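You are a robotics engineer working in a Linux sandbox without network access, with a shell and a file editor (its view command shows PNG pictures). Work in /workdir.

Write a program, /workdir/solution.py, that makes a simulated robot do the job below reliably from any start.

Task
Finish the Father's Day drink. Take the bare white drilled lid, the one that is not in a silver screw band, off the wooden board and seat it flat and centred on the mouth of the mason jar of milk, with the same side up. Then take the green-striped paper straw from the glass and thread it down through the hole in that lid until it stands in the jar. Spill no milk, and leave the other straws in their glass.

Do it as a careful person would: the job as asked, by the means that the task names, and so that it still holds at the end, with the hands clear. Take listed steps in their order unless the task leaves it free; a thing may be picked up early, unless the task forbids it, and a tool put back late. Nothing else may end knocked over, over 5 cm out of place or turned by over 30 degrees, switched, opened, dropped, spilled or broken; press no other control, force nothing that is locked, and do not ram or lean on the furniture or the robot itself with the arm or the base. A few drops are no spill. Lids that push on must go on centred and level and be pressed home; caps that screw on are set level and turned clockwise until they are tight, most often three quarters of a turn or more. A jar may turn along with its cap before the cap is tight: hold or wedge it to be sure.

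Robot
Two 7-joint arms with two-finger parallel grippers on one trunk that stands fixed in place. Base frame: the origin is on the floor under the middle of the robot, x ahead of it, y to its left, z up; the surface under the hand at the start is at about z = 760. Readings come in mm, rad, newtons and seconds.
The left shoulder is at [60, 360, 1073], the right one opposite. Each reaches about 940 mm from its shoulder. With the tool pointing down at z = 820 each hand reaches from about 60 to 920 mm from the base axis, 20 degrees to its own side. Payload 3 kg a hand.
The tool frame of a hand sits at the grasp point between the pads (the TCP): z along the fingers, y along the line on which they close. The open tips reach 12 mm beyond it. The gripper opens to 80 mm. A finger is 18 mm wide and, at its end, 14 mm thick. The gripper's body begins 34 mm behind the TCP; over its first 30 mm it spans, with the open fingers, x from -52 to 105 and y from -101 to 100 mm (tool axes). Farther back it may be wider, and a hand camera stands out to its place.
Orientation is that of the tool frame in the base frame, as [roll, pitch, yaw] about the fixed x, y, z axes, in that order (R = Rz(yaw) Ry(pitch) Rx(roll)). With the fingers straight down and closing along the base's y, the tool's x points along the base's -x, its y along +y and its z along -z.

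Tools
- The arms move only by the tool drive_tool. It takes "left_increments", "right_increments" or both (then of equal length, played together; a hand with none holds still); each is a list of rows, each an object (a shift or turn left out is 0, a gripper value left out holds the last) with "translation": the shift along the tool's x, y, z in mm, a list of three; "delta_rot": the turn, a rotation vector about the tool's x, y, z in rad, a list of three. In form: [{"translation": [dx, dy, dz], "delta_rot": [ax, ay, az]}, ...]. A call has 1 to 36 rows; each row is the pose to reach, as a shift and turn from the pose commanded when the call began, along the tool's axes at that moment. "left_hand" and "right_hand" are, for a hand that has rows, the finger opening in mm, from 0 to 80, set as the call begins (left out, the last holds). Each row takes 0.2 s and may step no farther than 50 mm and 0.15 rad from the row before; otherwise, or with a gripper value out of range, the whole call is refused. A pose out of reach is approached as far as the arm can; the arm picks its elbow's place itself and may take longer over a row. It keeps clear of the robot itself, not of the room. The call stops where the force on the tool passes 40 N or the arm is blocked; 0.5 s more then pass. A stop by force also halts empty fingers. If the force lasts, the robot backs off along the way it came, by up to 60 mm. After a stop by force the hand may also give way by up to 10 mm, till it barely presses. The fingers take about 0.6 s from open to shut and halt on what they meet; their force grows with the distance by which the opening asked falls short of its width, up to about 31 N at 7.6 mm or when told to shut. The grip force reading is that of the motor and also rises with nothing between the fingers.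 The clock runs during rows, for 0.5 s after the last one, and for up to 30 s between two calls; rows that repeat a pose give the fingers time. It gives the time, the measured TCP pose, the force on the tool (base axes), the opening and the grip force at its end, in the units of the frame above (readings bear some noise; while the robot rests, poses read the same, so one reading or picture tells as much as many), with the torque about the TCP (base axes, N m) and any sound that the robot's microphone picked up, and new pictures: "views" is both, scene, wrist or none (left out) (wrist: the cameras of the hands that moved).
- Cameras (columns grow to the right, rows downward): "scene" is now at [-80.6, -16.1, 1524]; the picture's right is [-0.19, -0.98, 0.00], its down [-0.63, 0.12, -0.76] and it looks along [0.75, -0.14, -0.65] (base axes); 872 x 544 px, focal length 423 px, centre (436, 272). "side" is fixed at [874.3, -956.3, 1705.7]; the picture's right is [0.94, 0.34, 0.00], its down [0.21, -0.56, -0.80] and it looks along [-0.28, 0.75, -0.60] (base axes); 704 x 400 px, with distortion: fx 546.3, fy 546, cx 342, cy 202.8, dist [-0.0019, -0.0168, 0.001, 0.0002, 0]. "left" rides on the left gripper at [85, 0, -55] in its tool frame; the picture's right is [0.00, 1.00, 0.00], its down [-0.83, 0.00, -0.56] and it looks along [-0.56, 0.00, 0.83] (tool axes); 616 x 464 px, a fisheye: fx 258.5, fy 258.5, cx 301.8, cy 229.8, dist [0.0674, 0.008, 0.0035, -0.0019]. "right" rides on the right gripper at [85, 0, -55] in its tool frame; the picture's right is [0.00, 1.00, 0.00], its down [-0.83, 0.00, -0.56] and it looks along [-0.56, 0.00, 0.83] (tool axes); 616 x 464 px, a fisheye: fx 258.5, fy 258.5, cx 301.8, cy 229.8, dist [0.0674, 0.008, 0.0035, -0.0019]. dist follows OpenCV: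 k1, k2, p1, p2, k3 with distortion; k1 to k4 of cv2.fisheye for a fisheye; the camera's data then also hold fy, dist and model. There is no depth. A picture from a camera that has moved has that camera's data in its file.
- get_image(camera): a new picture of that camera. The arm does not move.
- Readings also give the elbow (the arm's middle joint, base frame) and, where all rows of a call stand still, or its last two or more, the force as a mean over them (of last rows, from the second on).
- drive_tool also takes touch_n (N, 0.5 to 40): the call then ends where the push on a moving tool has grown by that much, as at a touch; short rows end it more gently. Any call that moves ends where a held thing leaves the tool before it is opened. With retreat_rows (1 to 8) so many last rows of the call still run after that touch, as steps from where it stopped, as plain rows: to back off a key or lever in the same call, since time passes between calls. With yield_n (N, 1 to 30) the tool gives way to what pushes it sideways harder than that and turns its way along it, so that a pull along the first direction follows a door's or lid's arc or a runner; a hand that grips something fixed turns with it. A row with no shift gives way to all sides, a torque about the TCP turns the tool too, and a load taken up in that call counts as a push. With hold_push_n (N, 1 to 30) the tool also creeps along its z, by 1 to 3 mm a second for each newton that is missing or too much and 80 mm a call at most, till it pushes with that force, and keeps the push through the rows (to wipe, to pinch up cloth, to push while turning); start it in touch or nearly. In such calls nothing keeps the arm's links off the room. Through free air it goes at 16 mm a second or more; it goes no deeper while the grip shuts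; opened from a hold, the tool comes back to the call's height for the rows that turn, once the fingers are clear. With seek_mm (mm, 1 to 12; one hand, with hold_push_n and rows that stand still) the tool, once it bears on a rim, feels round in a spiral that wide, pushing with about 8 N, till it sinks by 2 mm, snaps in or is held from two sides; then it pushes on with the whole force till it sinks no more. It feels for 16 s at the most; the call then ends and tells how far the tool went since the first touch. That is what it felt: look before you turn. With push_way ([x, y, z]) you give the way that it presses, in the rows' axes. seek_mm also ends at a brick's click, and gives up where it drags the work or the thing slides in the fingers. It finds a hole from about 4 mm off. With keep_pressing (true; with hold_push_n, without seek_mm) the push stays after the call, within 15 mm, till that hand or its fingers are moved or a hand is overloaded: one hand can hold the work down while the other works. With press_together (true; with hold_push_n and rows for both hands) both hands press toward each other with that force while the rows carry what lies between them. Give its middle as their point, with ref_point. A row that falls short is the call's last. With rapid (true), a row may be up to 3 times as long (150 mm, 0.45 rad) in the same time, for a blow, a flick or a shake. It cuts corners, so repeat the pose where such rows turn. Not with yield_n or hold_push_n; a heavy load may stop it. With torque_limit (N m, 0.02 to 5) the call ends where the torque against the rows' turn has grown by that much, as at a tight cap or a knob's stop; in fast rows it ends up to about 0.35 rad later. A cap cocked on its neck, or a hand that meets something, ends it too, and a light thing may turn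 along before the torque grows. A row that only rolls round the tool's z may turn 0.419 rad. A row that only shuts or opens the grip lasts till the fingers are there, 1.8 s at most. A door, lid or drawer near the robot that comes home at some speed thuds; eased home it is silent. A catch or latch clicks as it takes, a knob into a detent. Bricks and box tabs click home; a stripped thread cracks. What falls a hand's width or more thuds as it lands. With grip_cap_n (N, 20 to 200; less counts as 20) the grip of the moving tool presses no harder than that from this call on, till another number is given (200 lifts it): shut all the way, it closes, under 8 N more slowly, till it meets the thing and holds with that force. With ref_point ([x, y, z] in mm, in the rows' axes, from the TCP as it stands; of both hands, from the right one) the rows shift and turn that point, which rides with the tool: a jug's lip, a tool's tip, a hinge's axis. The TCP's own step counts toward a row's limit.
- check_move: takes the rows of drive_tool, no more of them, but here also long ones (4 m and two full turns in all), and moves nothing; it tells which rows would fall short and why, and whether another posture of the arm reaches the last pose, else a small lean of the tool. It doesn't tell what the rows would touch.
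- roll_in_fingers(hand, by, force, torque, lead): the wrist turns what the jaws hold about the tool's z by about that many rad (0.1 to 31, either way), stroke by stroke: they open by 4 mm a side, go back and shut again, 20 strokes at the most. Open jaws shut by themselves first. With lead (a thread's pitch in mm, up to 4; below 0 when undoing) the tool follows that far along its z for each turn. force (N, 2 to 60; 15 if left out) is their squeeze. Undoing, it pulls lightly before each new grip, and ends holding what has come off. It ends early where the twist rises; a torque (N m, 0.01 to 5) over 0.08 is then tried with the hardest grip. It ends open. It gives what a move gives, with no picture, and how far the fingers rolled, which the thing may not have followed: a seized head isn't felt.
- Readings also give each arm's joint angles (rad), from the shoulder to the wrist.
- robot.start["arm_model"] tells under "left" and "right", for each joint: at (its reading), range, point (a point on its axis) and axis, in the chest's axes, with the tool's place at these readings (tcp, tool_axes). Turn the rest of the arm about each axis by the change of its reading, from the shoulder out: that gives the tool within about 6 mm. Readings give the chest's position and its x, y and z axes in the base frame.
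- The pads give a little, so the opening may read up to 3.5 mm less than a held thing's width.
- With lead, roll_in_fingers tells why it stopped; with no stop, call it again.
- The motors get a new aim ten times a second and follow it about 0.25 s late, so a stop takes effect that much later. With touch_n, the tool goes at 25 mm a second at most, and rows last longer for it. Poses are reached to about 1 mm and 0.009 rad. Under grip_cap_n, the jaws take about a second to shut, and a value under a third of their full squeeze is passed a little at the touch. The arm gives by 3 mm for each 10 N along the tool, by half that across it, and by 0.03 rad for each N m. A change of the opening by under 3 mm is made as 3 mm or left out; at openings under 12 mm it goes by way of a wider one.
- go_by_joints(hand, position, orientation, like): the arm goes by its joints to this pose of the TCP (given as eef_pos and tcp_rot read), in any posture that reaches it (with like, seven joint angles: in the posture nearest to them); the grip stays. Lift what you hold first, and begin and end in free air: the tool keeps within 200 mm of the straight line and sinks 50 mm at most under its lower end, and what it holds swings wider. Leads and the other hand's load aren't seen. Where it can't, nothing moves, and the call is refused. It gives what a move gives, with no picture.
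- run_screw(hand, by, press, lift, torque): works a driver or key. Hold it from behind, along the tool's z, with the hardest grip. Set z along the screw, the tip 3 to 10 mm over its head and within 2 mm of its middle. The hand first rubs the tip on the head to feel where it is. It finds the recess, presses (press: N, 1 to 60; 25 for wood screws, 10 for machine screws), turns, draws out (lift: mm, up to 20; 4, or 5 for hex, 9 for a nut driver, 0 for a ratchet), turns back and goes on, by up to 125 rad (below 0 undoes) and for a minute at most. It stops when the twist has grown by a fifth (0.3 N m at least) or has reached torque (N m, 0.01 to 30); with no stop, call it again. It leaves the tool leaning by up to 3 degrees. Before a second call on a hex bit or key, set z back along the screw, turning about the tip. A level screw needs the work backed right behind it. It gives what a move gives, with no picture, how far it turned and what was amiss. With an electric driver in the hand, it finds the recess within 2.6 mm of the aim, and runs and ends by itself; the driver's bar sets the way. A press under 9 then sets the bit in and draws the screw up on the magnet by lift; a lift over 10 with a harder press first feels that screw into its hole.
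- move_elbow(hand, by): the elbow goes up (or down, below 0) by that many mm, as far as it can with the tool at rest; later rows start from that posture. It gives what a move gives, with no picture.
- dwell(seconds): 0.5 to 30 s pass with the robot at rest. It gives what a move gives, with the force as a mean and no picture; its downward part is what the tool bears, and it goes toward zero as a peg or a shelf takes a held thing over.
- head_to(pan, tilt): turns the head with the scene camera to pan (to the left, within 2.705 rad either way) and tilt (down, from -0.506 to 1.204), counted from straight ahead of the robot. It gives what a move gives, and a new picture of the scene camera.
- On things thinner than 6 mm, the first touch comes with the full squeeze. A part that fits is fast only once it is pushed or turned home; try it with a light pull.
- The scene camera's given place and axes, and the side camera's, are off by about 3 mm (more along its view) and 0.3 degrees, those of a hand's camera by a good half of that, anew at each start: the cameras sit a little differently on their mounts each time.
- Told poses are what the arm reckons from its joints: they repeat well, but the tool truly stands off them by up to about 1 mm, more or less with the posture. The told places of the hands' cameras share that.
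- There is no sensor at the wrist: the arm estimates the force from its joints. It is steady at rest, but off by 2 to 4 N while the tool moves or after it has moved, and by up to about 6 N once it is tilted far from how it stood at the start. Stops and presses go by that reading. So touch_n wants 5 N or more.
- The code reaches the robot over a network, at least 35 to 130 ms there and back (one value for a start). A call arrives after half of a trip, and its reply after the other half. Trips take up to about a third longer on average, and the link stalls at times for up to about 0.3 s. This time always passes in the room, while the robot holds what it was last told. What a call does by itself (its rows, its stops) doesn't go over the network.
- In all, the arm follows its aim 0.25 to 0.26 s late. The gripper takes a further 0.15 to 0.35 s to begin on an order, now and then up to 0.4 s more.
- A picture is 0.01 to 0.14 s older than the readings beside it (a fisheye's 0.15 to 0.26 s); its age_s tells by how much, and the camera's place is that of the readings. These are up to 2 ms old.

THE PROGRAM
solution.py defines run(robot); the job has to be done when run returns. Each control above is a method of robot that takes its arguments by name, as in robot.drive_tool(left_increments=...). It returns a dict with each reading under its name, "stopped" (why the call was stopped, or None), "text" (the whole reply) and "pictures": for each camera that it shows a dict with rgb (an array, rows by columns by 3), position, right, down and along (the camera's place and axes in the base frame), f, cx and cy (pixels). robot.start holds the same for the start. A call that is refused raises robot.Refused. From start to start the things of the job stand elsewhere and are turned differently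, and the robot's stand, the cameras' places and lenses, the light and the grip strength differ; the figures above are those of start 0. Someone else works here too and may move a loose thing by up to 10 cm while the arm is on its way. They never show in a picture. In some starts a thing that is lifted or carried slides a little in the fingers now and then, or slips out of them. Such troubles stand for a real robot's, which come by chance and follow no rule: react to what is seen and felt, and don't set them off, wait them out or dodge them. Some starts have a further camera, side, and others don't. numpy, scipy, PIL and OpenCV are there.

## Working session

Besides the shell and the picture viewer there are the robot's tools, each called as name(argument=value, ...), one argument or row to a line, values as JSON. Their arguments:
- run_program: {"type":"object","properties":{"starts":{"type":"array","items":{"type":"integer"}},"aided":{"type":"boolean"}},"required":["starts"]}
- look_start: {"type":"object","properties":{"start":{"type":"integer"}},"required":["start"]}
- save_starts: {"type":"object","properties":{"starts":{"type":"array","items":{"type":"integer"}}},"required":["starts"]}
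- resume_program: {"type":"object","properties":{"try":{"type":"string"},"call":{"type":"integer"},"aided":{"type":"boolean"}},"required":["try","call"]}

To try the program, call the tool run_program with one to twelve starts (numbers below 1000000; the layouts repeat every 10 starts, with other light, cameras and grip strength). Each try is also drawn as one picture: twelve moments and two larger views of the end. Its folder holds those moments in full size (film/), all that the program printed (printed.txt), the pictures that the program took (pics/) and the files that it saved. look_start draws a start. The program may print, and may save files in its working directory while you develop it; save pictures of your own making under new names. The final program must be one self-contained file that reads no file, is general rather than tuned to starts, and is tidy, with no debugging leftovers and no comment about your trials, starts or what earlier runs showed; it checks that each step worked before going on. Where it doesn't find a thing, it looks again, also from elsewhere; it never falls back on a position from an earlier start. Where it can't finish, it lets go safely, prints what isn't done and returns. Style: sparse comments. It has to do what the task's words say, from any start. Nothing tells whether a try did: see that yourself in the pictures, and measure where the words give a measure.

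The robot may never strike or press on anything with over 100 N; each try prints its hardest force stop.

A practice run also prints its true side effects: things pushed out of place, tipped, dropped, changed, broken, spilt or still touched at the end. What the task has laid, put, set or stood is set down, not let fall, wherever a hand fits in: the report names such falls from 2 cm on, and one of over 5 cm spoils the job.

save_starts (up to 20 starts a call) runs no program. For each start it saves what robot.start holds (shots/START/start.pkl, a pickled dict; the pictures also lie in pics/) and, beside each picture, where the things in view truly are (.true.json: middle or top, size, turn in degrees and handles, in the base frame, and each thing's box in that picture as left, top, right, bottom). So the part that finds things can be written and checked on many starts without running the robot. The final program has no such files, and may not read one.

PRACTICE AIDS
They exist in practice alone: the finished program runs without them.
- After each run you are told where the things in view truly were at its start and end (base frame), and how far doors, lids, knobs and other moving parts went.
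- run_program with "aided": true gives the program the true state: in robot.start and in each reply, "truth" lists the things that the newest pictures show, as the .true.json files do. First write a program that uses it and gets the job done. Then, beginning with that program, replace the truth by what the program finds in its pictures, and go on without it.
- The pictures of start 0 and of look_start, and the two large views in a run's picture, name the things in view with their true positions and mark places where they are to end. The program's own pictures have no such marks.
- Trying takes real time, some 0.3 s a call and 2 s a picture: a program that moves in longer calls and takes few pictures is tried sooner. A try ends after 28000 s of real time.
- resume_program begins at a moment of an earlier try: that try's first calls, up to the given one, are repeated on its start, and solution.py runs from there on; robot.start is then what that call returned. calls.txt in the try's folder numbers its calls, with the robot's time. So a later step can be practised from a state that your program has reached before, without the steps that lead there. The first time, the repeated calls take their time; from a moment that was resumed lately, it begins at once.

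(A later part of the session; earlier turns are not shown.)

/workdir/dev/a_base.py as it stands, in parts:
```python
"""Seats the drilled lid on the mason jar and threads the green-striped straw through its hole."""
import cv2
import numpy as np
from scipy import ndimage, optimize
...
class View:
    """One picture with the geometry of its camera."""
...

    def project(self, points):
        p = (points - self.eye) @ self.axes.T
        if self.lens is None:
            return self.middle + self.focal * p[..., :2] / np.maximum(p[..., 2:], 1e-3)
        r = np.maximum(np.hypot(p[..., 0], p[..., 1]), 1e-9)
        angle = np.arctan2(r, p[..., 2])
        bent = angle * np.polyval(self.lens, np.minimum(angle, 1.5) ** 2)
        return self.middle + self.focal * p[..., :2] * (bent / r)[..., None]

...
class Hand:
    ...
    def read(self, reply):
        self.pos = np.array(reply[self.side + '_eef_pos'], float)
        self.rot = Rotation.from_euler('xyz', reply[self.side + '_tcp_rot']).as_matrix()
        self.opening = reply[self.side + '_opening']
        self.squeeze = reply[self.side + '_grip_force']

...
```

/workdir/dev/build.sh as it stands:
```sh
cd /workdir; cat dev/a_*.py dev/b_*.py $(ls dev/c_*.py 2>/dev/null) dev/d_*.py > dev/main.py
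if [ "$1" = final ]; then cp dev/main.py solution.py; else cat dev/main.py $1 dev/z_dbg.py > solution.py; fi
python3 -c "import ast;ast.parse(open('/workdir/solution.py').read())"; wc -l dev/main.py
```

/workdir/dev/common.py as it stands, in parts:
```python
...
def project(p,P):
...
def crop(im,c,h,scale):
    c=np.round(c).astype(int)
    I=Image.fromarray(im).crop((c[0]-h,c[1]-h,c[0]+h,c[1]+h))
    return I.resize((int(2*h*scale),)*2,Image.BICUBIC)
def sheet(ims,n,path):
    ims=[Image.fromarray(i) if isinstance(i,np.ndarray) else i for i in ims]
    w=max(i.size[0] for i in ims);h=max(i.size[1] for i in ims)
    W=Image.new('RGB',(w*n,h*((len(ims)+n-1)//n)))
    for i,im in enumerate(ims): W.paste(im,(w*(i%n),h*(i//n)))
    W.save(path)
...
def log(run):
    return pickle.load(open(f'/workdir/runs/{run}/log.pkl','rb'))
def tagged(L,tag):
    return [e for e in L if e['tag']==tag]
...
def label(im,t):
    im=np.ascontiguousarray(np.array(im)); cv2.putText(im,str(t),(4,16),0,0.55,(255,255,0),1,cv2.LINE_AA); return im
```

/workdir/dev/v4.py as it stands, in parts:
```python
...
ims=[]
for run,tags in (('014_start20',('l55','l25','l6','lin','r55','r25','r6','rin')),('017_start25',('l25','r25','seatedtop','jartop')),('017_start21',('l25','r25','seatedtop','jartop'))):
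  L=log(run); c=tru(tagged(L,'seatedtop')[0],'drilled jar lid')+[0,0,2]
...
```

run_program(
  starts=[0,21,22,23,24,25,26,27,28,29],
  aided=true,
)

```text
start 0: the program ran to its end; ended at 60 s after 27 calls; force stops 0; side effects: none; picture: runs/030_start0/film.png
truly, at the start (base frame, mm): drilled jar lid middle [550.0, 170.0, 795.0], turned -90.0 degrees; mason jar middle [461.0, -98.0, 821.0], turned -115.0 degrees; paper straw middle [852.0, -226.0, 858.0], turned -156.0 degrees; bottle cap middle [510.0, -430.0, 977.0], turned -105.0 degrees; original almond milk bottle middle [510.0, -430.0, 871.0], turned -105.0 degrees; screw band middle [653.0, 83.0, 801.0], turned -15.0 degrees; pine backing board middle [591.0, 240.0, 776.0], turned -90.0 degrees; pilot-holed jar lid middle [653.0, 83.0, 796.0], turned -15.0 degrees; clippers handle middle [663.0, -200.0, 765.0], turned to 20.0 degrees (shut 0.0, open 20.0)
truly, at the end (base frame, mm): drilled jar lid middle [461.0, -97.0, 882.0], turned -90.0 degrees; mason jar middle [461.0, -98.0, 821.0], turned -115.0 degrees; paper straw middle [852.0, -226.0, 858.0], turned -156.0 degrees; bottle cap middle [510.0, -430.0, 977.0], turned -105.0 degrees; original almond milk bottle middle [510.0, -430.0, 871.0], turned -105.0 degrees; chalk marker middle [532.0, 531.0, 768.0], turned -86.0 degrees; marker cap middle [582.0, 535.0, 768.0], turned -86.0 degrees; tall chalkboard sticker middle [491.0, 610.0, 761.0], turned -94.0 degrees; pine backing board middle [591.0, 240.0, 776.0], turned -90.0 degrees
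truly, parts that move: clippers handle turns from 0 (shut) to 20 (open) degrees: 20 at the start, 20 to 20 on the way, 20 at the end; drill chuck turns from 0 (shut) to 360 (open) degrees: -0 at the start, -0 to -0 on the way, -0 at the end; drill speed switch slides from 0 (shut) to 9 (open) mm: 0 at the start, 0 to 0 on the way, 0 at the end; drill trigger slides from 0 (shut) to 7 (open) mm: -0 at the start, -0 to -0 on the way, -0 at the end; drill direction switch slides from -4 (shut) to 4 (open) mm: 4 at the start, 4 to 4 on the way, 4 at the end
t=60 pics=12 real=106

start 21: the program ran to its end; ended at 99 s after 48 calls; force stops 0; side effects: none; picture: runs/030_start21/film.png
truly, at the start (base frame, mm): drilled jar lid middle [650.0, 220.0, 795.0], turned -90.0 degrees; mason jar middle [604.0, -231.0, 821.0], turned -24.0 degrees; paper straw middle [952.0, -176.0, 858.0], turned -156.0 degrees; bottle cap middle [610.0, -380.0, 977.0], turned -105.0 degrees; screw band middle [753.0, 133.0, 801.0], turned -15.0 degrees; pilot-holed jar lid middle [753.0, 133.0, 796.0], turned -15.0 degrees; pine backing board middle [691.0, 290.0, 776.0], turned -90.0 degrees; original almond milk bottle middle [610.0, -380.0, 871.0], turned -105.0 degrees; drill chuck middle [853.0, 144.0, 796.0], turned to -0.0 degrees (shut 0.0, open 360.0); drill speed switch middle [915.0, 81.0, 794.0], slid to 0.0 (shut 0.0, open 9.0)
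truly, at the end (base frame, mm): drilled jar lid middle [605.0, -231.0, 882.0], turned -90.0 degrees; mason jar middle [604.0, -231.0, 821.0], turned -24.0 degrees; paper straw middle [952.0, -176.0, 858.0], turned -156.0 degrees; bottle cap middle [610.0, -380.0, 977.0], turned -105.0 degrees; original almond milk bottle middle [610.0, -380.0, 871.0], turned -105.0 degrees; chalk marker middle [632.0, 581.0, 768.0], turned -86.0 degrees
truly, parts that move: drill chuck turns from 0 (shut) to 360 (open) degrees: -0 at the start, -0 to -0 on the way, -0 at the end; drill speed switch slides from 0 (shut) to 9 (open) mm: 0 at the start, 0 to 0 on the way, 0 at the end; clippers handle turns from 0 (shut) to 20 (open) degrees: 20 at the start, 20 to 20 on the way, 20 at the end; kitchen scale tare button slides from 0 (shut) to 2 (open) mm: -0 at the start, -0 to -0 on the way, -0 at the end; drill trigger slides from 0 (shut) to 7 (open) mm: -0 at the start, -0 to -0 on the way, -0 at the end; drill direction switch slides from -4 (shut) to 4 (open) mm: 4 at the start, 4 to 4 on the way, 4 at the end
t=99 pics=18 real=162

start 22: the program ran to its end; ended at 60 s after 27 calls; force stops 0; side effects: none; picture: runs/030_start22/film.png
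truly, at the start (base frame, mm): drilled jar lid middle [550.0, 220.0, 795.0], turned -90.0 degrees; mason jar middle [466.0, -124.0, 821.0], turned 103.0 degrees; paper straw middle [852.0, -176.0, 858.0], turned -156.0 degrees; bottle cap middle [510.0, -380.0, 977.0], turned -105.0 degrees; original almond milk bottle middle [510.0, -380.0, 871.0], turned -105.0 degrees; centre punch middle [666.0, -298.0, 765.0], turned -15.0 degrees; screw band middle [653.0, 133.0, 801.0], turned -15.0 degrees; clippers handle middle [663.0, -150.0, 765.0], turned to 20.0 degrees (shut 0.0, open 20.0); pilot-holed jar lid middle [653.0, 133.0, 796.0], turned -15.0 degrees; wire clippers middle [699.0, -161.0, 765.0], turned 70.0 degrees; drill chuck middle [753.0, 144.0, 796.0], turned to -0.0 degrees (shut 0.0, open 360.0); pine backing board middle [591.0, 290.0, 776.0], turned -90.0 degrees; kitchen scale tare button middle [664.0, -520.0, 779.0], slid to -0.0 (shut 0.0, open 2.0); drill trigger middle [842.0, 156.0, 795.0], slid to -0.0 (shut 0.0, open 7.0); drill speed switch middle [815.0, 81.0, 794.0], slid to 0.0 (shut 0.0, open 9.0)
truly, at the end (base frame, mm): drilled jar lid middle [467.0, -124.0, 882.0], turned -99.0 degrees; mason jar middle [466.0, -124.0, 821.0], turned 103.0 degrees; paper straw middle [852.0, -176.0, 858.0], turned -156.0 degrees; bottle cap middle [510.0, -380.0, 977.0], turned -105.0 degrees; original almond milk bottle middle [510.0, -380.0, 871.0], turned -105.0 degrees; chalk marker middle [532.0, 581.0, 768.0], turned -86.0 degrees; pine backing board middle [591.0, 290.0, 776.0], turned -90.0 degrees; marker cap middle [582.0, 585.0, 768.0], turned -86.0 degrees; kitchen scale tare button middle [664.0, -520.0, 779.0], slid to -0.0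 (shut 0.0, open 2.0)
truly, parts that move: clippers handle turns from 0 (shut) to 20 (open) degrees: 20 at the start, 20 to 20 on the way, 20 at the end; drill chuck turns from 0 (shut) to 360 (open) degrees: -0 at the start, -0 to -0 on the way, -0 at the end; kitchen scale tare button slides from 0 (shut) to 2 (open) mm: -0 at the start, -0 to -0 on the way, -0 at the end; drill trigger slides from 0 (shut) to 7 (open) mm: -0 at the start, -0 to -0 on the way, -0 at the end; drill speed switch slides from 0 (shut) to 9 (open) mm: 0 at the start, 0 to 0 on the way, 0 at the end; drill direction switch slides from -4 (shut) to 4 (open) mm: 4 at the start, 4 to 4 on the way, 4 at the end
t=60 pics=12 real=104

start 23: the program ran to its end; ended at 99 s after 50 calls; force stops 0; side effects: none; picture: runs/030_start23/film.png
truly, at the start (base frame, mm): drilled jar lid middle [600.0, 170.0, 795.0], turned -90.0 degrees; mason jar middle [515.0, -103.0, 821.0], turned 158.0 degrees; paper straw middle [902.0, -226.0, 858.0], turned -156.0 degrees; bottle cap middle [560.0, -430.0, 977.0], turned -105.0 degrees; original almond milk bottle middle [560.0, -430.0, 871.0], turned -105.0 degrees; screw band middle [703.0, 83.0, 801.0], turned -15.0 degrees; pilot-holed jar lid middle [703.0, 83.0, 796.0], turned -15.0 degrees; pine backing board middle [641.0, 240.0, 776.0], turned -90.0 degrees; drill chuck middle [803.0, 94.0, 796.0], turned to -0.0 degrees (shut 0.0, open 360.0)
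truly, at the end (base frame, mm): drilled jar lid middle [515.0, -103.0, 882.0], turned -106.0 degrees; mason jar middle [515.0, -103.0, 821.0], turned 158.0 degrees; paper straw middle [902.0, -226.0, 858.0], turned -156.0 degrees; bottle cap middle [560.0, -430.0, 977.0], turned -105.0 degrees; original almond milk bottle middle [560.0, -430.0, 871.0], turned -105.0 degrees; chalk marker middle [582.0, 531.0, 768.0], turned -86.0 degrees; tall chalkboard sticker middle [541.0, 610.0, 761.0], turned -94.0 degrees; marker cap middle [632.0, 535.0, 768.0], turned -86.0 degrees
truly, parts that move: drill chuck turns from 0 (shut) to 360 (open) degrees: -0 at the start, -0 to -0 on the way, -0 at the end; clippers handle turns from 0 (shut) to 20 (open) degrees: 20 at the start, 20 to 20 on the way, 20 at the end; drill speed switch slides from 0 (shut) to 9 (open) mm: 0 at the start, 0 to 0 on the way, 0 at the end; drill direction switch slides from -4 (shut) to 4 (open) mm: 4 at the start, 4 to 4 on the way, 4 at the end; drill trigger slides from 0 (shut) to 7 (open) mm: -0 at the start, -0 to -0 on the way, -0 at the end
t=98 pics=21 real=153

start 24: the program ran to its end; ended at 60 s after 27 calls; force stops 0; side effects: none; picture: runs/030_start24/film.png
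truly, at the start (base frame, mm): drilled jar lid middle [550.0, 220.0, 795.0], turned -90.0 degrees; mason jar middle [525.0, -175.0, 821.0], turned -49.0 degrees; paper straw middle [852.0, -176.0, 858.0], turned -156.0 degrees; bottle cap middle [510.0, -380.0, 977.0], turned -105.0 degrees; original almond milk bottle middle [510.0, -380.0, 871.0], turned -105.0 degrees; screw band middle [653.0, 133.0, 801.0], turned -15.0 degrees; pilot-holed jar lid middle [653.0, 133.0, 796.0], turned -15.0 degrees; drill chuck middle [753.0, 144.0, 796.0], turned to -0.0 degrees (shut 0.0, open 360.0); drill speed switch middle [815.0, 81.0, 794.0], slid to 0.0 (shut 0.0, open 9.0); drill trigger middle [842.0, 156.0, 795.0], slid to -0.0 (shut 0.0, open 7.0); centre punch middle [666.0, -298.0, 765.0], turned -15.0 degrees; cordless drill middle [868.0, 155.0, 794.0], turned 153.0 degrees; pine backing board middle [591.0, 290.0, 776.0], turned -90.0 degrees; clippers handle middle [663.0, -150.0, 765.0], turned to 20.0 degrees (shut 0.0, open 20.0); wire clippers middle [699.0, -161.0, 765.0], turned 70.0 degrees; paper straw middle [853.0, -143.0, 859.0], turned 110.0 degrees
truly, at the end (base frame, mm): drilled jar lid middle [525.0, -176.0, 882.0], turned -90.0 degrees; mason jar middle [525.0, -175.0, 821.0], turned -49.0 degrees; paper straw middle [852.0, -176.0, 858.0], turned -156.0 degrees; bottle cap middle [510.0, -380.0, 977.0], turned -105.0 degrees; original almond milk bottle middle [510.0, -380.0, 871.0], turned -105.0 degrees; chalk marker middle [532.0, 581.0, 768.0], turned -86.0 degrees; pine backing board middle [591.0, 290.0, 776.0], turned -90.0 degrees; marker cap middle [582.0, 585.0, 768.0], turned -86.0 degrees; kitchen scale tare button middle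 [664.0, -520.0, 779.0], slid to -0.0 (shut 0.0, open 2.0)
truly, parts that move: drill chuck turns from 0 (shut) to 360 (open) degrees: -0 at the start, -0 to -0 on the way, -0 at the end; drill speed switch slides from 0 (shut) to 9 (open) mm: 0 at the start, 0 to 0 on the way, 0 at the end; drill trigger slides from 0 (shut) to 7 (open) mm: -0 at the start, -0 to -0 on the way, -0 at the end; clippers handle turns from 0 (shut) to 20 (open) degrees: 20 at the start, 20 to 20 on the way, 20 at the end; kitchen scale tare button slides from 0 (shut) to 2 (open) mm: -0 at the start, -0 to -0 on the way, -0 at the end; drill direction switch slides from -4 (shut) to 4 (open) mm: 4 at the start, 4 to 4 on the way, 4 at the end
t=60 pics=12 real=98

start 25: the program ran to its end; ended at 60 s after 27 calls; force stops 0; side effects: none; picture: runs/030_start25/film.png
truly, at the start (base frame, mm): drilled jar lid middle [600.0, 170.0, 795.0], turned -90.0 degrees; mason jar middle [512.0, -81.0, 821.0], turned 7.0 degrees; paper straw middle [902.0, -226.0, 858.0], turned -156.0 degrees; bottle cap middle [560.0, -430.0, 977.0], turned -105.0 degrees; original almond milk bottle middle [560.0, -430.0, 871.0], turned -105.0 degrees; clippers handle middle [713.0, -200.0, 765.0], turned to 20.0 degrees (shut 0.0, open 20.0); centre punch middle [716.0, -348.0, 765.0], turned -15.0 degrees; wire clippers middle [749.0, -211.0, 765.0], turned 70.0 degrees; screw band middle [703.0, 83.0, 801.0], turned -15.0 degrees; pilot-holed jar lid middle [703.0, 83.0, 796.0], turned -15.0 degrees; pine backing board middle [641.0, 240.0, 776.0], turned -90.0 degrees; paper straw middle [903.0, -193.0, 859.0], turned 110.0 degrees; paper straw middle [937.0, -227.0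, 859.0], turned -70.0 degrees; paper straw middle [938.0, -194.0, 858.0], turned 24.0 degrees
truly, at the end (base frame, mm): drilled jar lid middle [513.0, -81.0, 882.0], turned -90.0 degrees; mason jar middle [512.0, -81.0, 821.0], turned 7.0 degrees; paper straw middle [902.0, -226.0, 858.0], turned -156.0 degrees; bottle cap middle [560.0, -430.0, 977.0], turned -105.0 degrees; original almond milk bottle middle [560.0, -430.0, 871.0], turned -105.0 degrees; chalk marker middle [582.0, 531.0, 768.0], turned -86.0 degrees; tall chalkboard sticker middle [541.0, 610.0, 761.0], turned -94.0 degrees; marker cap middle [632.0, 535.0, 768.0], turned -86.0 degrees
truly, parts that move: clippers handle turns from 0 (shut) to 20 (open) degrees: 20 at the start, 20 to 20 on the way, 20 at the end; drill chuck turns from 0 (shut) to 360 (open) degrees: -0 at the start, -0 to -0 on the way, -0 at the end; drill speed switch slides from 0 (shut) to 9 (open) mm: 0 at the start, 0 to 0 on the way, 0 at the end; drill direction switch slides from -4 (shut) to 4 (open) mm: 4 at the start, 4 to 4 on the way, 4 at the end; drill trigger slides from 0 (shut) to 7 (open) mm: -0 at the start, -0 to -0 on the way, -0 at the end
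t=60 pics=12 real=91

start 26: the program ran to its end; ended at 60 s after 27 calls; force stops 0; side effects: none; picture: runs/030_start26/film.png
truly, at the start (base frame, mm): drilled jar lid middle [600.0, 220.0, 795.0], turned -90.0 degrees; mason jar middle [495.0, -94.0, 821.0], turned -82.0 degrees; paper straw middle [902.0, -176.0, 858.0], turned -156.0 degrees; bottle cap middle [560.0, -380.0, 977.0], turned -105.0 degrees; screw band middle [703.0, 133.0, 801.0], turned -15.0 degrees; pilot-holed jar lid middle [703.0, 133.0, 796.0], turned -15.0 degrees; pine backing board middle [641.0, 290.0, 776.0], turned -90.0 degrees; drill chuck middle [803.0, 144.0, 796.0], turned to -0.0 degrees (shut 0.0, open 360.0); original almond milk bottle middle [560.0, -380.0, 871.0], turned -105.0 degrees; drill speed switch middle [865.0, 80.0, 794.0], slid to 0.0 (shut 0.0, open 9.0); drill trigger middle [892.0, 155.0, 795.0], slid to -0.0 (shut 0.0, open 7.0); cordless drill middle [918.0, 155.0, 794.0], turned 153.0 degrees
truly, at the end (base frame, mm): drilled jar lid middle [497.0, -94.0, 882.0], turned -83.0 degrees; mason jar middle [495.0, -94.0, 821.0], turned -82.0 degrees; paper straw middle [902.0, -176.0, 858.0], turned -156.0 degrees; bottle cap middle [560.0, -380.0, 977.0], turned -105.0 degrees; original almond milk bottle middle [560.0, -380.0, 871.0], turned -105.0 degrees; chalk marker middle [582.0, 581.0, 768.0], turned -86.0 degrees; pine backing board middle [641.0, 290.0, 776.0], turned -90.0 degrees
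truly, parts that move: drill chuck turns from 0 (shut) to 360 (open) degrees: -0 at the start, -0 to -0 on the way, -0 at the end; drill speed switch slides from 0 (shut) to 9 (open) mm: 0 at the start, 0 to 0 on the way, 0 at the end; drill trigger slides from 0 (shut) to 7 (open) mm: -0 at the start, -0 to -0 on the way, -0 at the end; clippers handle turns from 0 (shut) to 20 (open) degrees: 20 at the start, 20 to 20 on the way, 20 at the end; drill direction switch slides from -4 (shut) to 4 (open) mm: 4 at the start, 4 to 4 on the way, 4 at the end
t=60 pics=12 real=97

start 27: the program ran to its end; ended at 59 s after 27 calls; force stops 0; side effects: none; picture: runs/030_start27/film.png
truly, at the start (base frame, mm): drilled jar lid middle [600.0, 170.0, 795.0], turned -90.0 degrees; mason jar middle [480.0, -78.0, 821.0], turned 159.0 degrees; paper straw middle [902.0, -226.0, 858.0], turned -156.0 degrees; bottle cap middle [560.0, -430.0, 977.0], turned -105.0 degrees; original almond milk bottle middle [560.0, -430.0, 871.0], turned -105.0 degrees; pine backing board middle [641.0, 240.0, 776.0], turned -90.0 degrees; screw band middle [703.0, 83.0, 801.0], turned -15.0 degrees; pilot-holed jar lid middle [703.0, 83.0, 796.0], turned -15.0 degrees; centre punch middle [716.0, -348.0, 765.0], turned -15.0 degrees; clippers handle middle [713.0, -200.0, 765.0], turned to 20.0 degrees (shut 0.0, open 20.0); wire clippers middle [749.0, -211.0, 765.0], turned 70.0 degrees; kitchen scale tare button middle [714.0, -570.0, 779.0], slid to -0.0 (shut 0.0, open 2.0); drill chuck middle [803.0, 94.0, 796.0], turned to -0.0 degrees (shut 0.0, open 360.0)
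truly, at the end (base frame, mm): drilled jar lid middle [480.0, -78.0, 882.0], turned -83.0 degrees; mason jar middle [480.0, -78.0, 821.0], turned 159.0 degrees; paper straw middle [902.0, -226.0, 858.0], turned -156.0 degrees; bottle cap middle [560.0, -430.0, 977.0], turned -105.0 degrees; original almond milk bottle middle [560.0, -430.0, 871.0], turned -105.0 degrees; chalk marker middle [582.0, 531.0, 768.0], turned -86.0 degrees; tall chalkboard sticker middle [541.0, 610.0, 761.0], turned -94.0 degrees; marker cap middle [632.0, 535.0, 768.0], turned -86.0 degrees
truly, parts that move: clippers handle turns from 0 (shut) to 20 (open) degrees: 20 at the start, 20 to 20 on the way, 20 at the end; kitchen scale tare button slides from 0 (shut) to 2 (open) mm: -0 at the start, -0 to -0 on the way, -0 at the end; drill chuck turns from 0 (shut) to 360 (open) degrees: -0 at the start, -0 to -0 on the way, -0 at the end; drill speed switch slides from 0 (shut) to 9 (open) mm: 0 at the start, 0 to 0 on the way, 0 at the end; drill trigger slides from 0 (shut) to 7 (open) mm: -0 at the start, -0 to -0 on the way, -0 at the end; drill direction switch slides from -4 (shut) to 4 (open) mm: 4 at the start, 4 to 4 on the way, 4 at the end
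t=58 pics=12 real=103

start 28: the program ran to its end; ended at 60 s after 27 calls; force stops 0; side effects: none; picture: runs/030_start28/film.png
truly, at the start (base frame, mm): drilled jar lid middle [550.0, 220.0, 795.0], turned -90.0 degrees; mason jar middle [456.0, -59.0, 821.0], turned -114.0 degrees; paper straw middle [852.0, -176.0, 858.0], turned -156.0 degrees; bottle cap middle [510.0, -380.0, 977.0], turned -105.0 degrees; original almond milk bottle middle [510.0, -380.0, 871.0], turned -105.0 degrees; screw band middle [653.0, 133.0, 801.0], turned -15.0 degrees; pilot-holed jar lid middle [653.0, 133.0, 796.0], turned -15.0 degrees; pine backing board middle [591.0, 290.0, 776.0], turned -90.0 degrees; paper straw middle [853.0, -144.0, 859.0], turned 110.0 degrees; centre punch middle [666.0, -298.0, 765.0], turned -15.0 degrees
truly, at the end (base frame, mm): drilled jar lid middle [456.0, -59.0, 882.0], turned -90.0 degrees; mason jar middle [456.0, -59.0, 821.0], turned -114.0 degrees; paper straw middle [852.0, -176.0, 858.0], turned -156.0 degrees; bottle cap middle [510.0, -380.0, 977.0], turned -105.0 degrees; original almond milk bottle middle [510.0, -380.0, 871.0], turned -105.0 degrees; chalk marker middle [532.0, 581.0, 768.0], turned -86.0 degrees; pine backing board middle [591.0, 290.0, 776.0], turned -90.0 degrees; marker cap middle [583.0, 585.0, 768.0], turned -86.0 degrees; kitchen scale tare button middle [664.0, -520.0, 779.0], slid to -0.0 (shut 0.0, open 2.0)
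truly, parts that move: kitchen scale tare button slides from 0 (shut) to 2 (open) mm: -0 at the start, -0 to -0 on the way, -0 at the end; clippers handle turns from 0 (shut) to 20 (open) degrees: 20 at the start, 20 to 20 on the way, 20 at the end; drill chuck turns from 0 (shut) to 360 (open) degrees: -0 at the start, -0 to -0 on the way, -0 at the end; drill speed switch slides from 0 (shut) to 9 (open) mm: 0 at the start, 0 to 0 on the way, 0 at the end; drill direction switch slides from -4 (shut) to 4 (open) mm: 4 at the start, 4 to 4 on the way, 4 at the end; drill trigger slides from 0 (shut) to 7 (open) mm: -0 at the start, -0 to -0 on the way, -0 at the end
t=60 pics=12 real=93

start 29: the program ran to its end; ended at 61 s after 27 calls; force stops 0; side effects: none; picture: runs/030_start29/film.png
truly, at the start (base frame, mm): drilled jar lid middle [650.0, 170.0, 795.0], turned -90.0 degrees; mason jar middle [680.0, -78.0, 821.0], turned 109.0 degrees; paper straw middle [952.0, -226.0, 858.0], turned -156.0 degrees; bottle cap middle [610.0, -430.0, 977.0], turned -105.0 degrees; original almond milk bottle middle [610.0, -430.0, 871.0], turned -105.0 degrees; clippers handle middle [763.0, -200.0, 765.0], turned to 20.0 degrees (shut 0.0, open 20.0); centre punch middle [766.0, -348.0, 765.0], turned -15.0 degrees; wire clippers middle [799.0, -212.0, 765.0], turned 70.0 degrees; paper straw middle [953.0, -194.0, 859.0], turned 110.0 degrees; pine backing board middle [691.0, 240.0, 776.0], turned -90.0 degrees; paper straw middle [987.0, -227.0, 859.0], turned -70.0 degrees; paper straw middle [988.0, -194.0, 858.0], turned 24.0 degrees
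truly, at the end (base frame, mm): drilled jar lid middle [680.0, -79.0, 882.0], turned -100.0 degrees; mason jar middle [680.0, -78.0, 821.0], turned 109.0 degrees; paper straw middle [952.0, -226.0, 858.0], turned -156.0 degrees; bottle cap middle [610.0, -430.0, 977.0], turned -105.0 degrees; original almond milk bottle middle [610.0, -430.0, 871.0], turned -105.0 degrees; chalk marker middle [632.0, 531.0, 768.0], turned -86.0 degrees
truly, parts that move: clippers handle turns from 0 (shut) to 20 (open) degrees: 20 at the start, 20 to 20 on the way, 20 at the end; drill chuck turns from 0 (shut) to 360 (open) degrees: -0 at the start, -0 to -0 on the way, -0 at the end; drill speed switch slides from 0 (shut) to 9 (open) mm: 0 at the start, 0 to 0 on the way, 0 at the end; drill trigger slides from 0 (shut) to 7 (open) mm: -0 at the start, -0 to -0 on the way, -0 at the end; drill direction switch slides from -4 (shut) to 4 (open) mm: 4 at the start, 4 to 4 on the way, 4 at the end
t=61 pics=12 real=109
```

```bash
cd /workdir; cut -c1-200 runs/030_start26/trace.txt; echo; grep -hE "STOP|short|find_lid|pick_lid|carry_lid|jar_shift" runs/030_start23/trace.txt | cut -c1-190; grep -h "jar_shift" runs/030_*/trace.txt | awk '{print $5}' | xargs;  grep -h "seat_lid\|find_jar" runs/030_*/trace.txt | cut -c1-150 | grep seat
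```

```text
   0.0 ring_peaks  -> ((1.25,[495.  -92.5 879. ])) 
   4.8 ring_peaks  -> ((0.95,[496.  -91.5 868. ])) 
   4.8 concentric (v3,[496.  -91.5 868. ],24,34) -> ([496.4 -91.1 868. ],0.45) 
  10.8 ring_peaks  -> ((0.96,[495.4 -96.1 868. ])) 
  10.8 concentric (v4,[495.4 -96.1 868. ],24,34) -> ([495.7 -96.3 868. ],0.39) 
  10.8 pinpoint: (,left,[495.  -92.5 868. ],jar_from_above) -> [496.  -93.7 868. ] 
  13.7 look_at_jar: () -> v5  Tjar=[495.0, -94.0, 821.0]/0
  13.7 find_jar: () -> None  Tjar=[495.0, -94.0, 821.0]/0
  13.7 ring_peaks  -> ((1.15,[603. 221. 795.]),(0.62,[697.5 135.5 795. ])) 
  13.7 ring_peaks  -> ((0.48,[636.  231.5 762. ]),(0.43,[720. 128. 762.])) 
  13.7 ring_peaks  -> ((0.36,[493.5 -91.  882. ]),(0.31,[ 612.  -458.5  882. ])) 
  20.9 ring_peaks  -> ((1.41,[599. 222. 795.])) 
  20.9 concentric (v6,[599. 222. 795.],3.00,5.50) -> ([599.3 222.2 795. ],0.95) 
  27.5 ring_peaks  -> ((1.42,[601.3 218.2 795. ])) 
  27.5 concentric (v7,[601.3 218.2 795. ],3.00,5.50) -> ([601. 218. 795.],0.94) 
  27.5 pinpoint: (,left,[603. 221. 795.],lid_from_above) -> [600.2 220.1 795. ] 
  27.5 find_lid: () -> (left,[600.2 220.1 795. ])  Tlid=[600.0, 220.0, 795.0]/0
  30.4 concentric (v8,[600.2 220.1 795. ],3.00,5.50) -> ([602.5 218.1 795. ],0.86) 
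  34.5 STOP stopped in row 11 (left hand): the force on the tool changed by as muc
  34.5   short left [600.2 220.1 800. ] at [600.8 219.4 804.8] F [-1.2, 0.8, 1.5] call 15
  37.1 pick_lid: (,left,[600.2 220.1 795. ]) -> [-0.1  0.  10.6]  Tlid=[600.0, 220.0, 795.0]/0
  40.5 carry_lid: (,left,[-0.1  0.  10.6],[496.  -93.7 882. ]) -> True  Tlid=[496.0, -94.0, 889.0]/1
  40.5 jar_shift (v5,v9,[496.  -93.7 882. ]) -> 0.00  Tjar=[495.0, -94.0, 821.0]/0
  42.8 STOP stopped in row 7 (left hand): the force on the tool changed by as much
  42.8   short left [496.2 -93.7 889.6] at [496.2 -94.1 893.8] F [-1.0, 0.8, 0.6] call 20
  45.4 set_lid: (,left,[-0.1  0.  10.6],[496.  -93.7 882. ]) -> None  Tlid=[497.0, -94.0, 882.0]/0
  50.1 ring_peaks  -> ((1.22,[498.  -91.7 882. ])) 
  50.1 concentric (v10,[498.  -91.7 882. ],3.00,5.50) -> ([497.7 -91.6 882. ],0.73) 
  55.7 ring_peaks  -> ((1.15,[497.7 -96.6 882. ])) 
  55.7 concentric (v11,[497.7 -96.6 882. ],3.00,5.50) -> ([497.4 -96.4 882. ],0.67) 
  55.7 pinpoint: (,left,[496.  -93.7 882. ],lid_from_above) -> [497.6 -94.  882. ] 
  55.7 seat_lid: () -> [497.6 -94.  882. ]  Tlid=[497.0, -94.0, 882.0]/0

  26.9 find_lid: () -> (left,[598.9 171.4 795. ])  Tlid=[600.0, 170.0, 795.0]/0
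  33.5 STOP stopped in row 9 (left hand): the force on the tool changed by as much
  33.5   short left [598.9 171.4 800. ] at [599.  171.5 805.2] F [-0.8, 0.3, 2.0] call 15
  36.2 pick_lid: (,left,[598.9 171.4 795. ]) -> [ 0.   0.  10.6]  Tlid=[599.0, 170.0, 795.0]/0
  39.4 carry_lid: (,left,[ 0.   0.  10.6],[ 514.3 -101.3  882. ]) -> True  Tlid=[514.0, -106.0, 888.0]/0
  39.4 jar_shift (v5,v9,[ 514.3 -101.3  882. ]) -> 0.71  Tjar=[515.0, -103.0, 821.0]/0
  41.6 STOP stopped in row 8 (left hand): the force on the tool changed by as much
  41.6   short left [ 515.2 -100.7  889.6] at [ 514.6 -101.6  892.3] F [1.1, 2.2, 1.1] call 20
  71.6 find_lid: () -> (left,[ 514.1 -104.3  882. ])  Tlid=[515.0, -106.0, 882.0]/0
  77.9 pick_lid: (,left,[ 514.1 -104.3  882. ]) -> [ 0.2  0.  10.6]  Tlid=[515.0, -106.0, 882.0]/0
  79.5 carry_lid: (,left,[ 0.2  0.  10.6],[ 514.3 -101.3  882. ]) -> True  Tlid=[515.0, -103.0, 889.0]/0
  79.5 jar_shift (v5,v18,[ 514.3 -101.3  882. ]) -> 0.50  Tjar=[515.0, -103.0, 821.0]/0
  81.6 STOP stopped in row 7 (left hand): the force on the tool changed by as much
  81.6   short left [ 514.2 -101.8  889.6] at [ 514.3 -101.6  892.2] F [-1.1, 1.5, 2.0] call 43
882. -232.6 -122. -101.3 -101.3 -175.9 882. 882. 882. 882. 882.
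  55.1 seat_lid: () -> [460.1 -95.7 882. ]  Tlid=[461.0, -97.0, 882.0]/0
  96.1 seat_lid: () -> [ 605.  -232.6  882. ]  Tlid=[605.0, -231.0, 882.0]/0
  56.0 seat_lid: () -> [ 468.  -121.9  882. ]  Tlid=[467.0, -124.0, 882.0]/0
  94.2 seat_lid: () -> [ 514.  -101.6  882. ]  Tlid=[515.0, -103.0, 882.0]/0
  56.0 seat_lid: () -> [ 525.  -176.9  882. ]  Tlid=[525.0, -176.0, 882.0]/0
  55.9 seat_lid: () -> [513.9 -80.4 882. ]  Tlid=[513.0, -81.0, 882.0]/0
  55.7 seat_lid: () -> [497.6 -94.  882. ]  Tlid=[497.0, -94.0, 882.0]/0
  54.3 seat_lid: () -> [480.1 -79.7 882. ]  Tlid=[480.0, -78.0, 882.0]/0
  55.4 seat_lid: () -> [454.8 -58.  882. ]  Tlid=[456.0, -59.0, 882.0]/0
  56.9 seat_lid: () -> [680.3 -79.6 882. ]  Tlid=[680.0, -79.0, 882.0]/0
```

```bash
cd /workdir; cat > /tmp/s.py <<'E'
import sys; sys.path.insert(0,'dev')
from common import *
L=log('014_start20')
ims=[label(e['pic']['rgb'],e['tag']) for e in L if e['tag'] in ('survey',)]
e=tagged(L,'straw70')[0]; ims.append(label(e['pic']['rgb'],'straw70'))
for t in ('l25','l6','r6'):
    e=tagged(L,t)[0]; c=project(e['pic'],[461,-98,884+(20 if t[0]=='l' else 0)]); ims.append(label(np.array(crop(e['pic']['rgb'],c,58,4)),t))
sheet(ims,3,'/tmp/a.png')
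E
python3 /tmp/s.py
```

```text
(no output)
```

View /tmp/a.png

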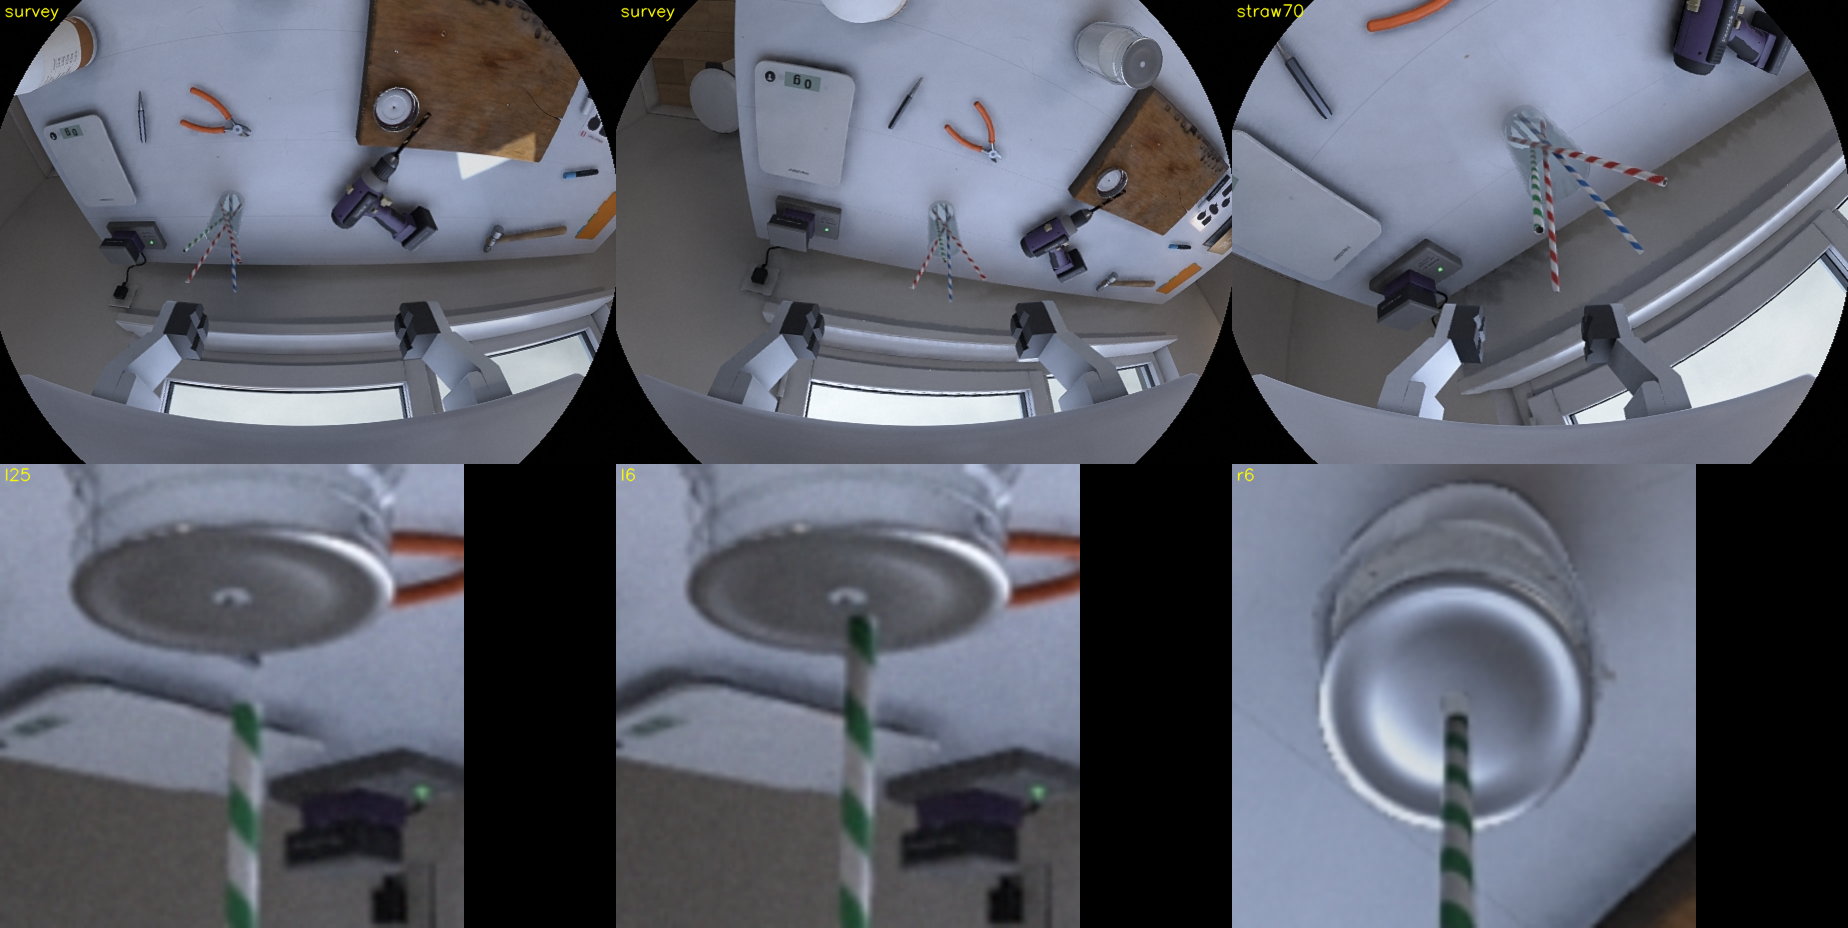

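```bash
cd /workdir; python3 - <<'E'
import re
s=open('dev/a_base.py').read()
s=s.replace('''import cv2
import numpy as np''','''from functools import cached_property

import cv2
import numpy as np''')
s=s.replace('''    def project(self, points):''','''    @cached_property
    def green(self):
        """How green each pixel is against the picture's own white, from 0 to 1."""
        colour = cv2.GaussianBlur(self.log, (0, 0), 0.6)
        some = colour[::4, ::4].reshape(-1, 3)
        colour = colour - np.median(some[some.mean(-1) >= np.median(some.mean(-1))], 0)
        return np.clip((colour[..., 1] - np.maximum(colour[..., 0], colour[..., 2]) - 0.04) / 0.2, 0, 1)

    def project(self, points):''')
open('dev/a_base.py','w').write(s)
E
cat > /tmp/s.py <<'E'
import sys; sys.path.insert(0,'dev')
from common import *
from main import *
ims=[]
for run in ('014_start20','017_start21','017_start25'):
    L=log(run)
    for e in tagged(L,'survey')+tagged(L,'straw70')[:1]+(tagged(L,'l25') or tagged(L,'straw20')):
        v=View(e['pic']); ims.append(cv2.resize(np.repeat((v.green*255).astype(np.uint8)[...,None],3,-1),(462,348),interpolation=cv2.INTER_AREA))
sheet(ims,4,'/tmp/a.png')
E
bash dev/build.sh; python3 /tmp/s.py
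```

```text
412 dev/main.py
```

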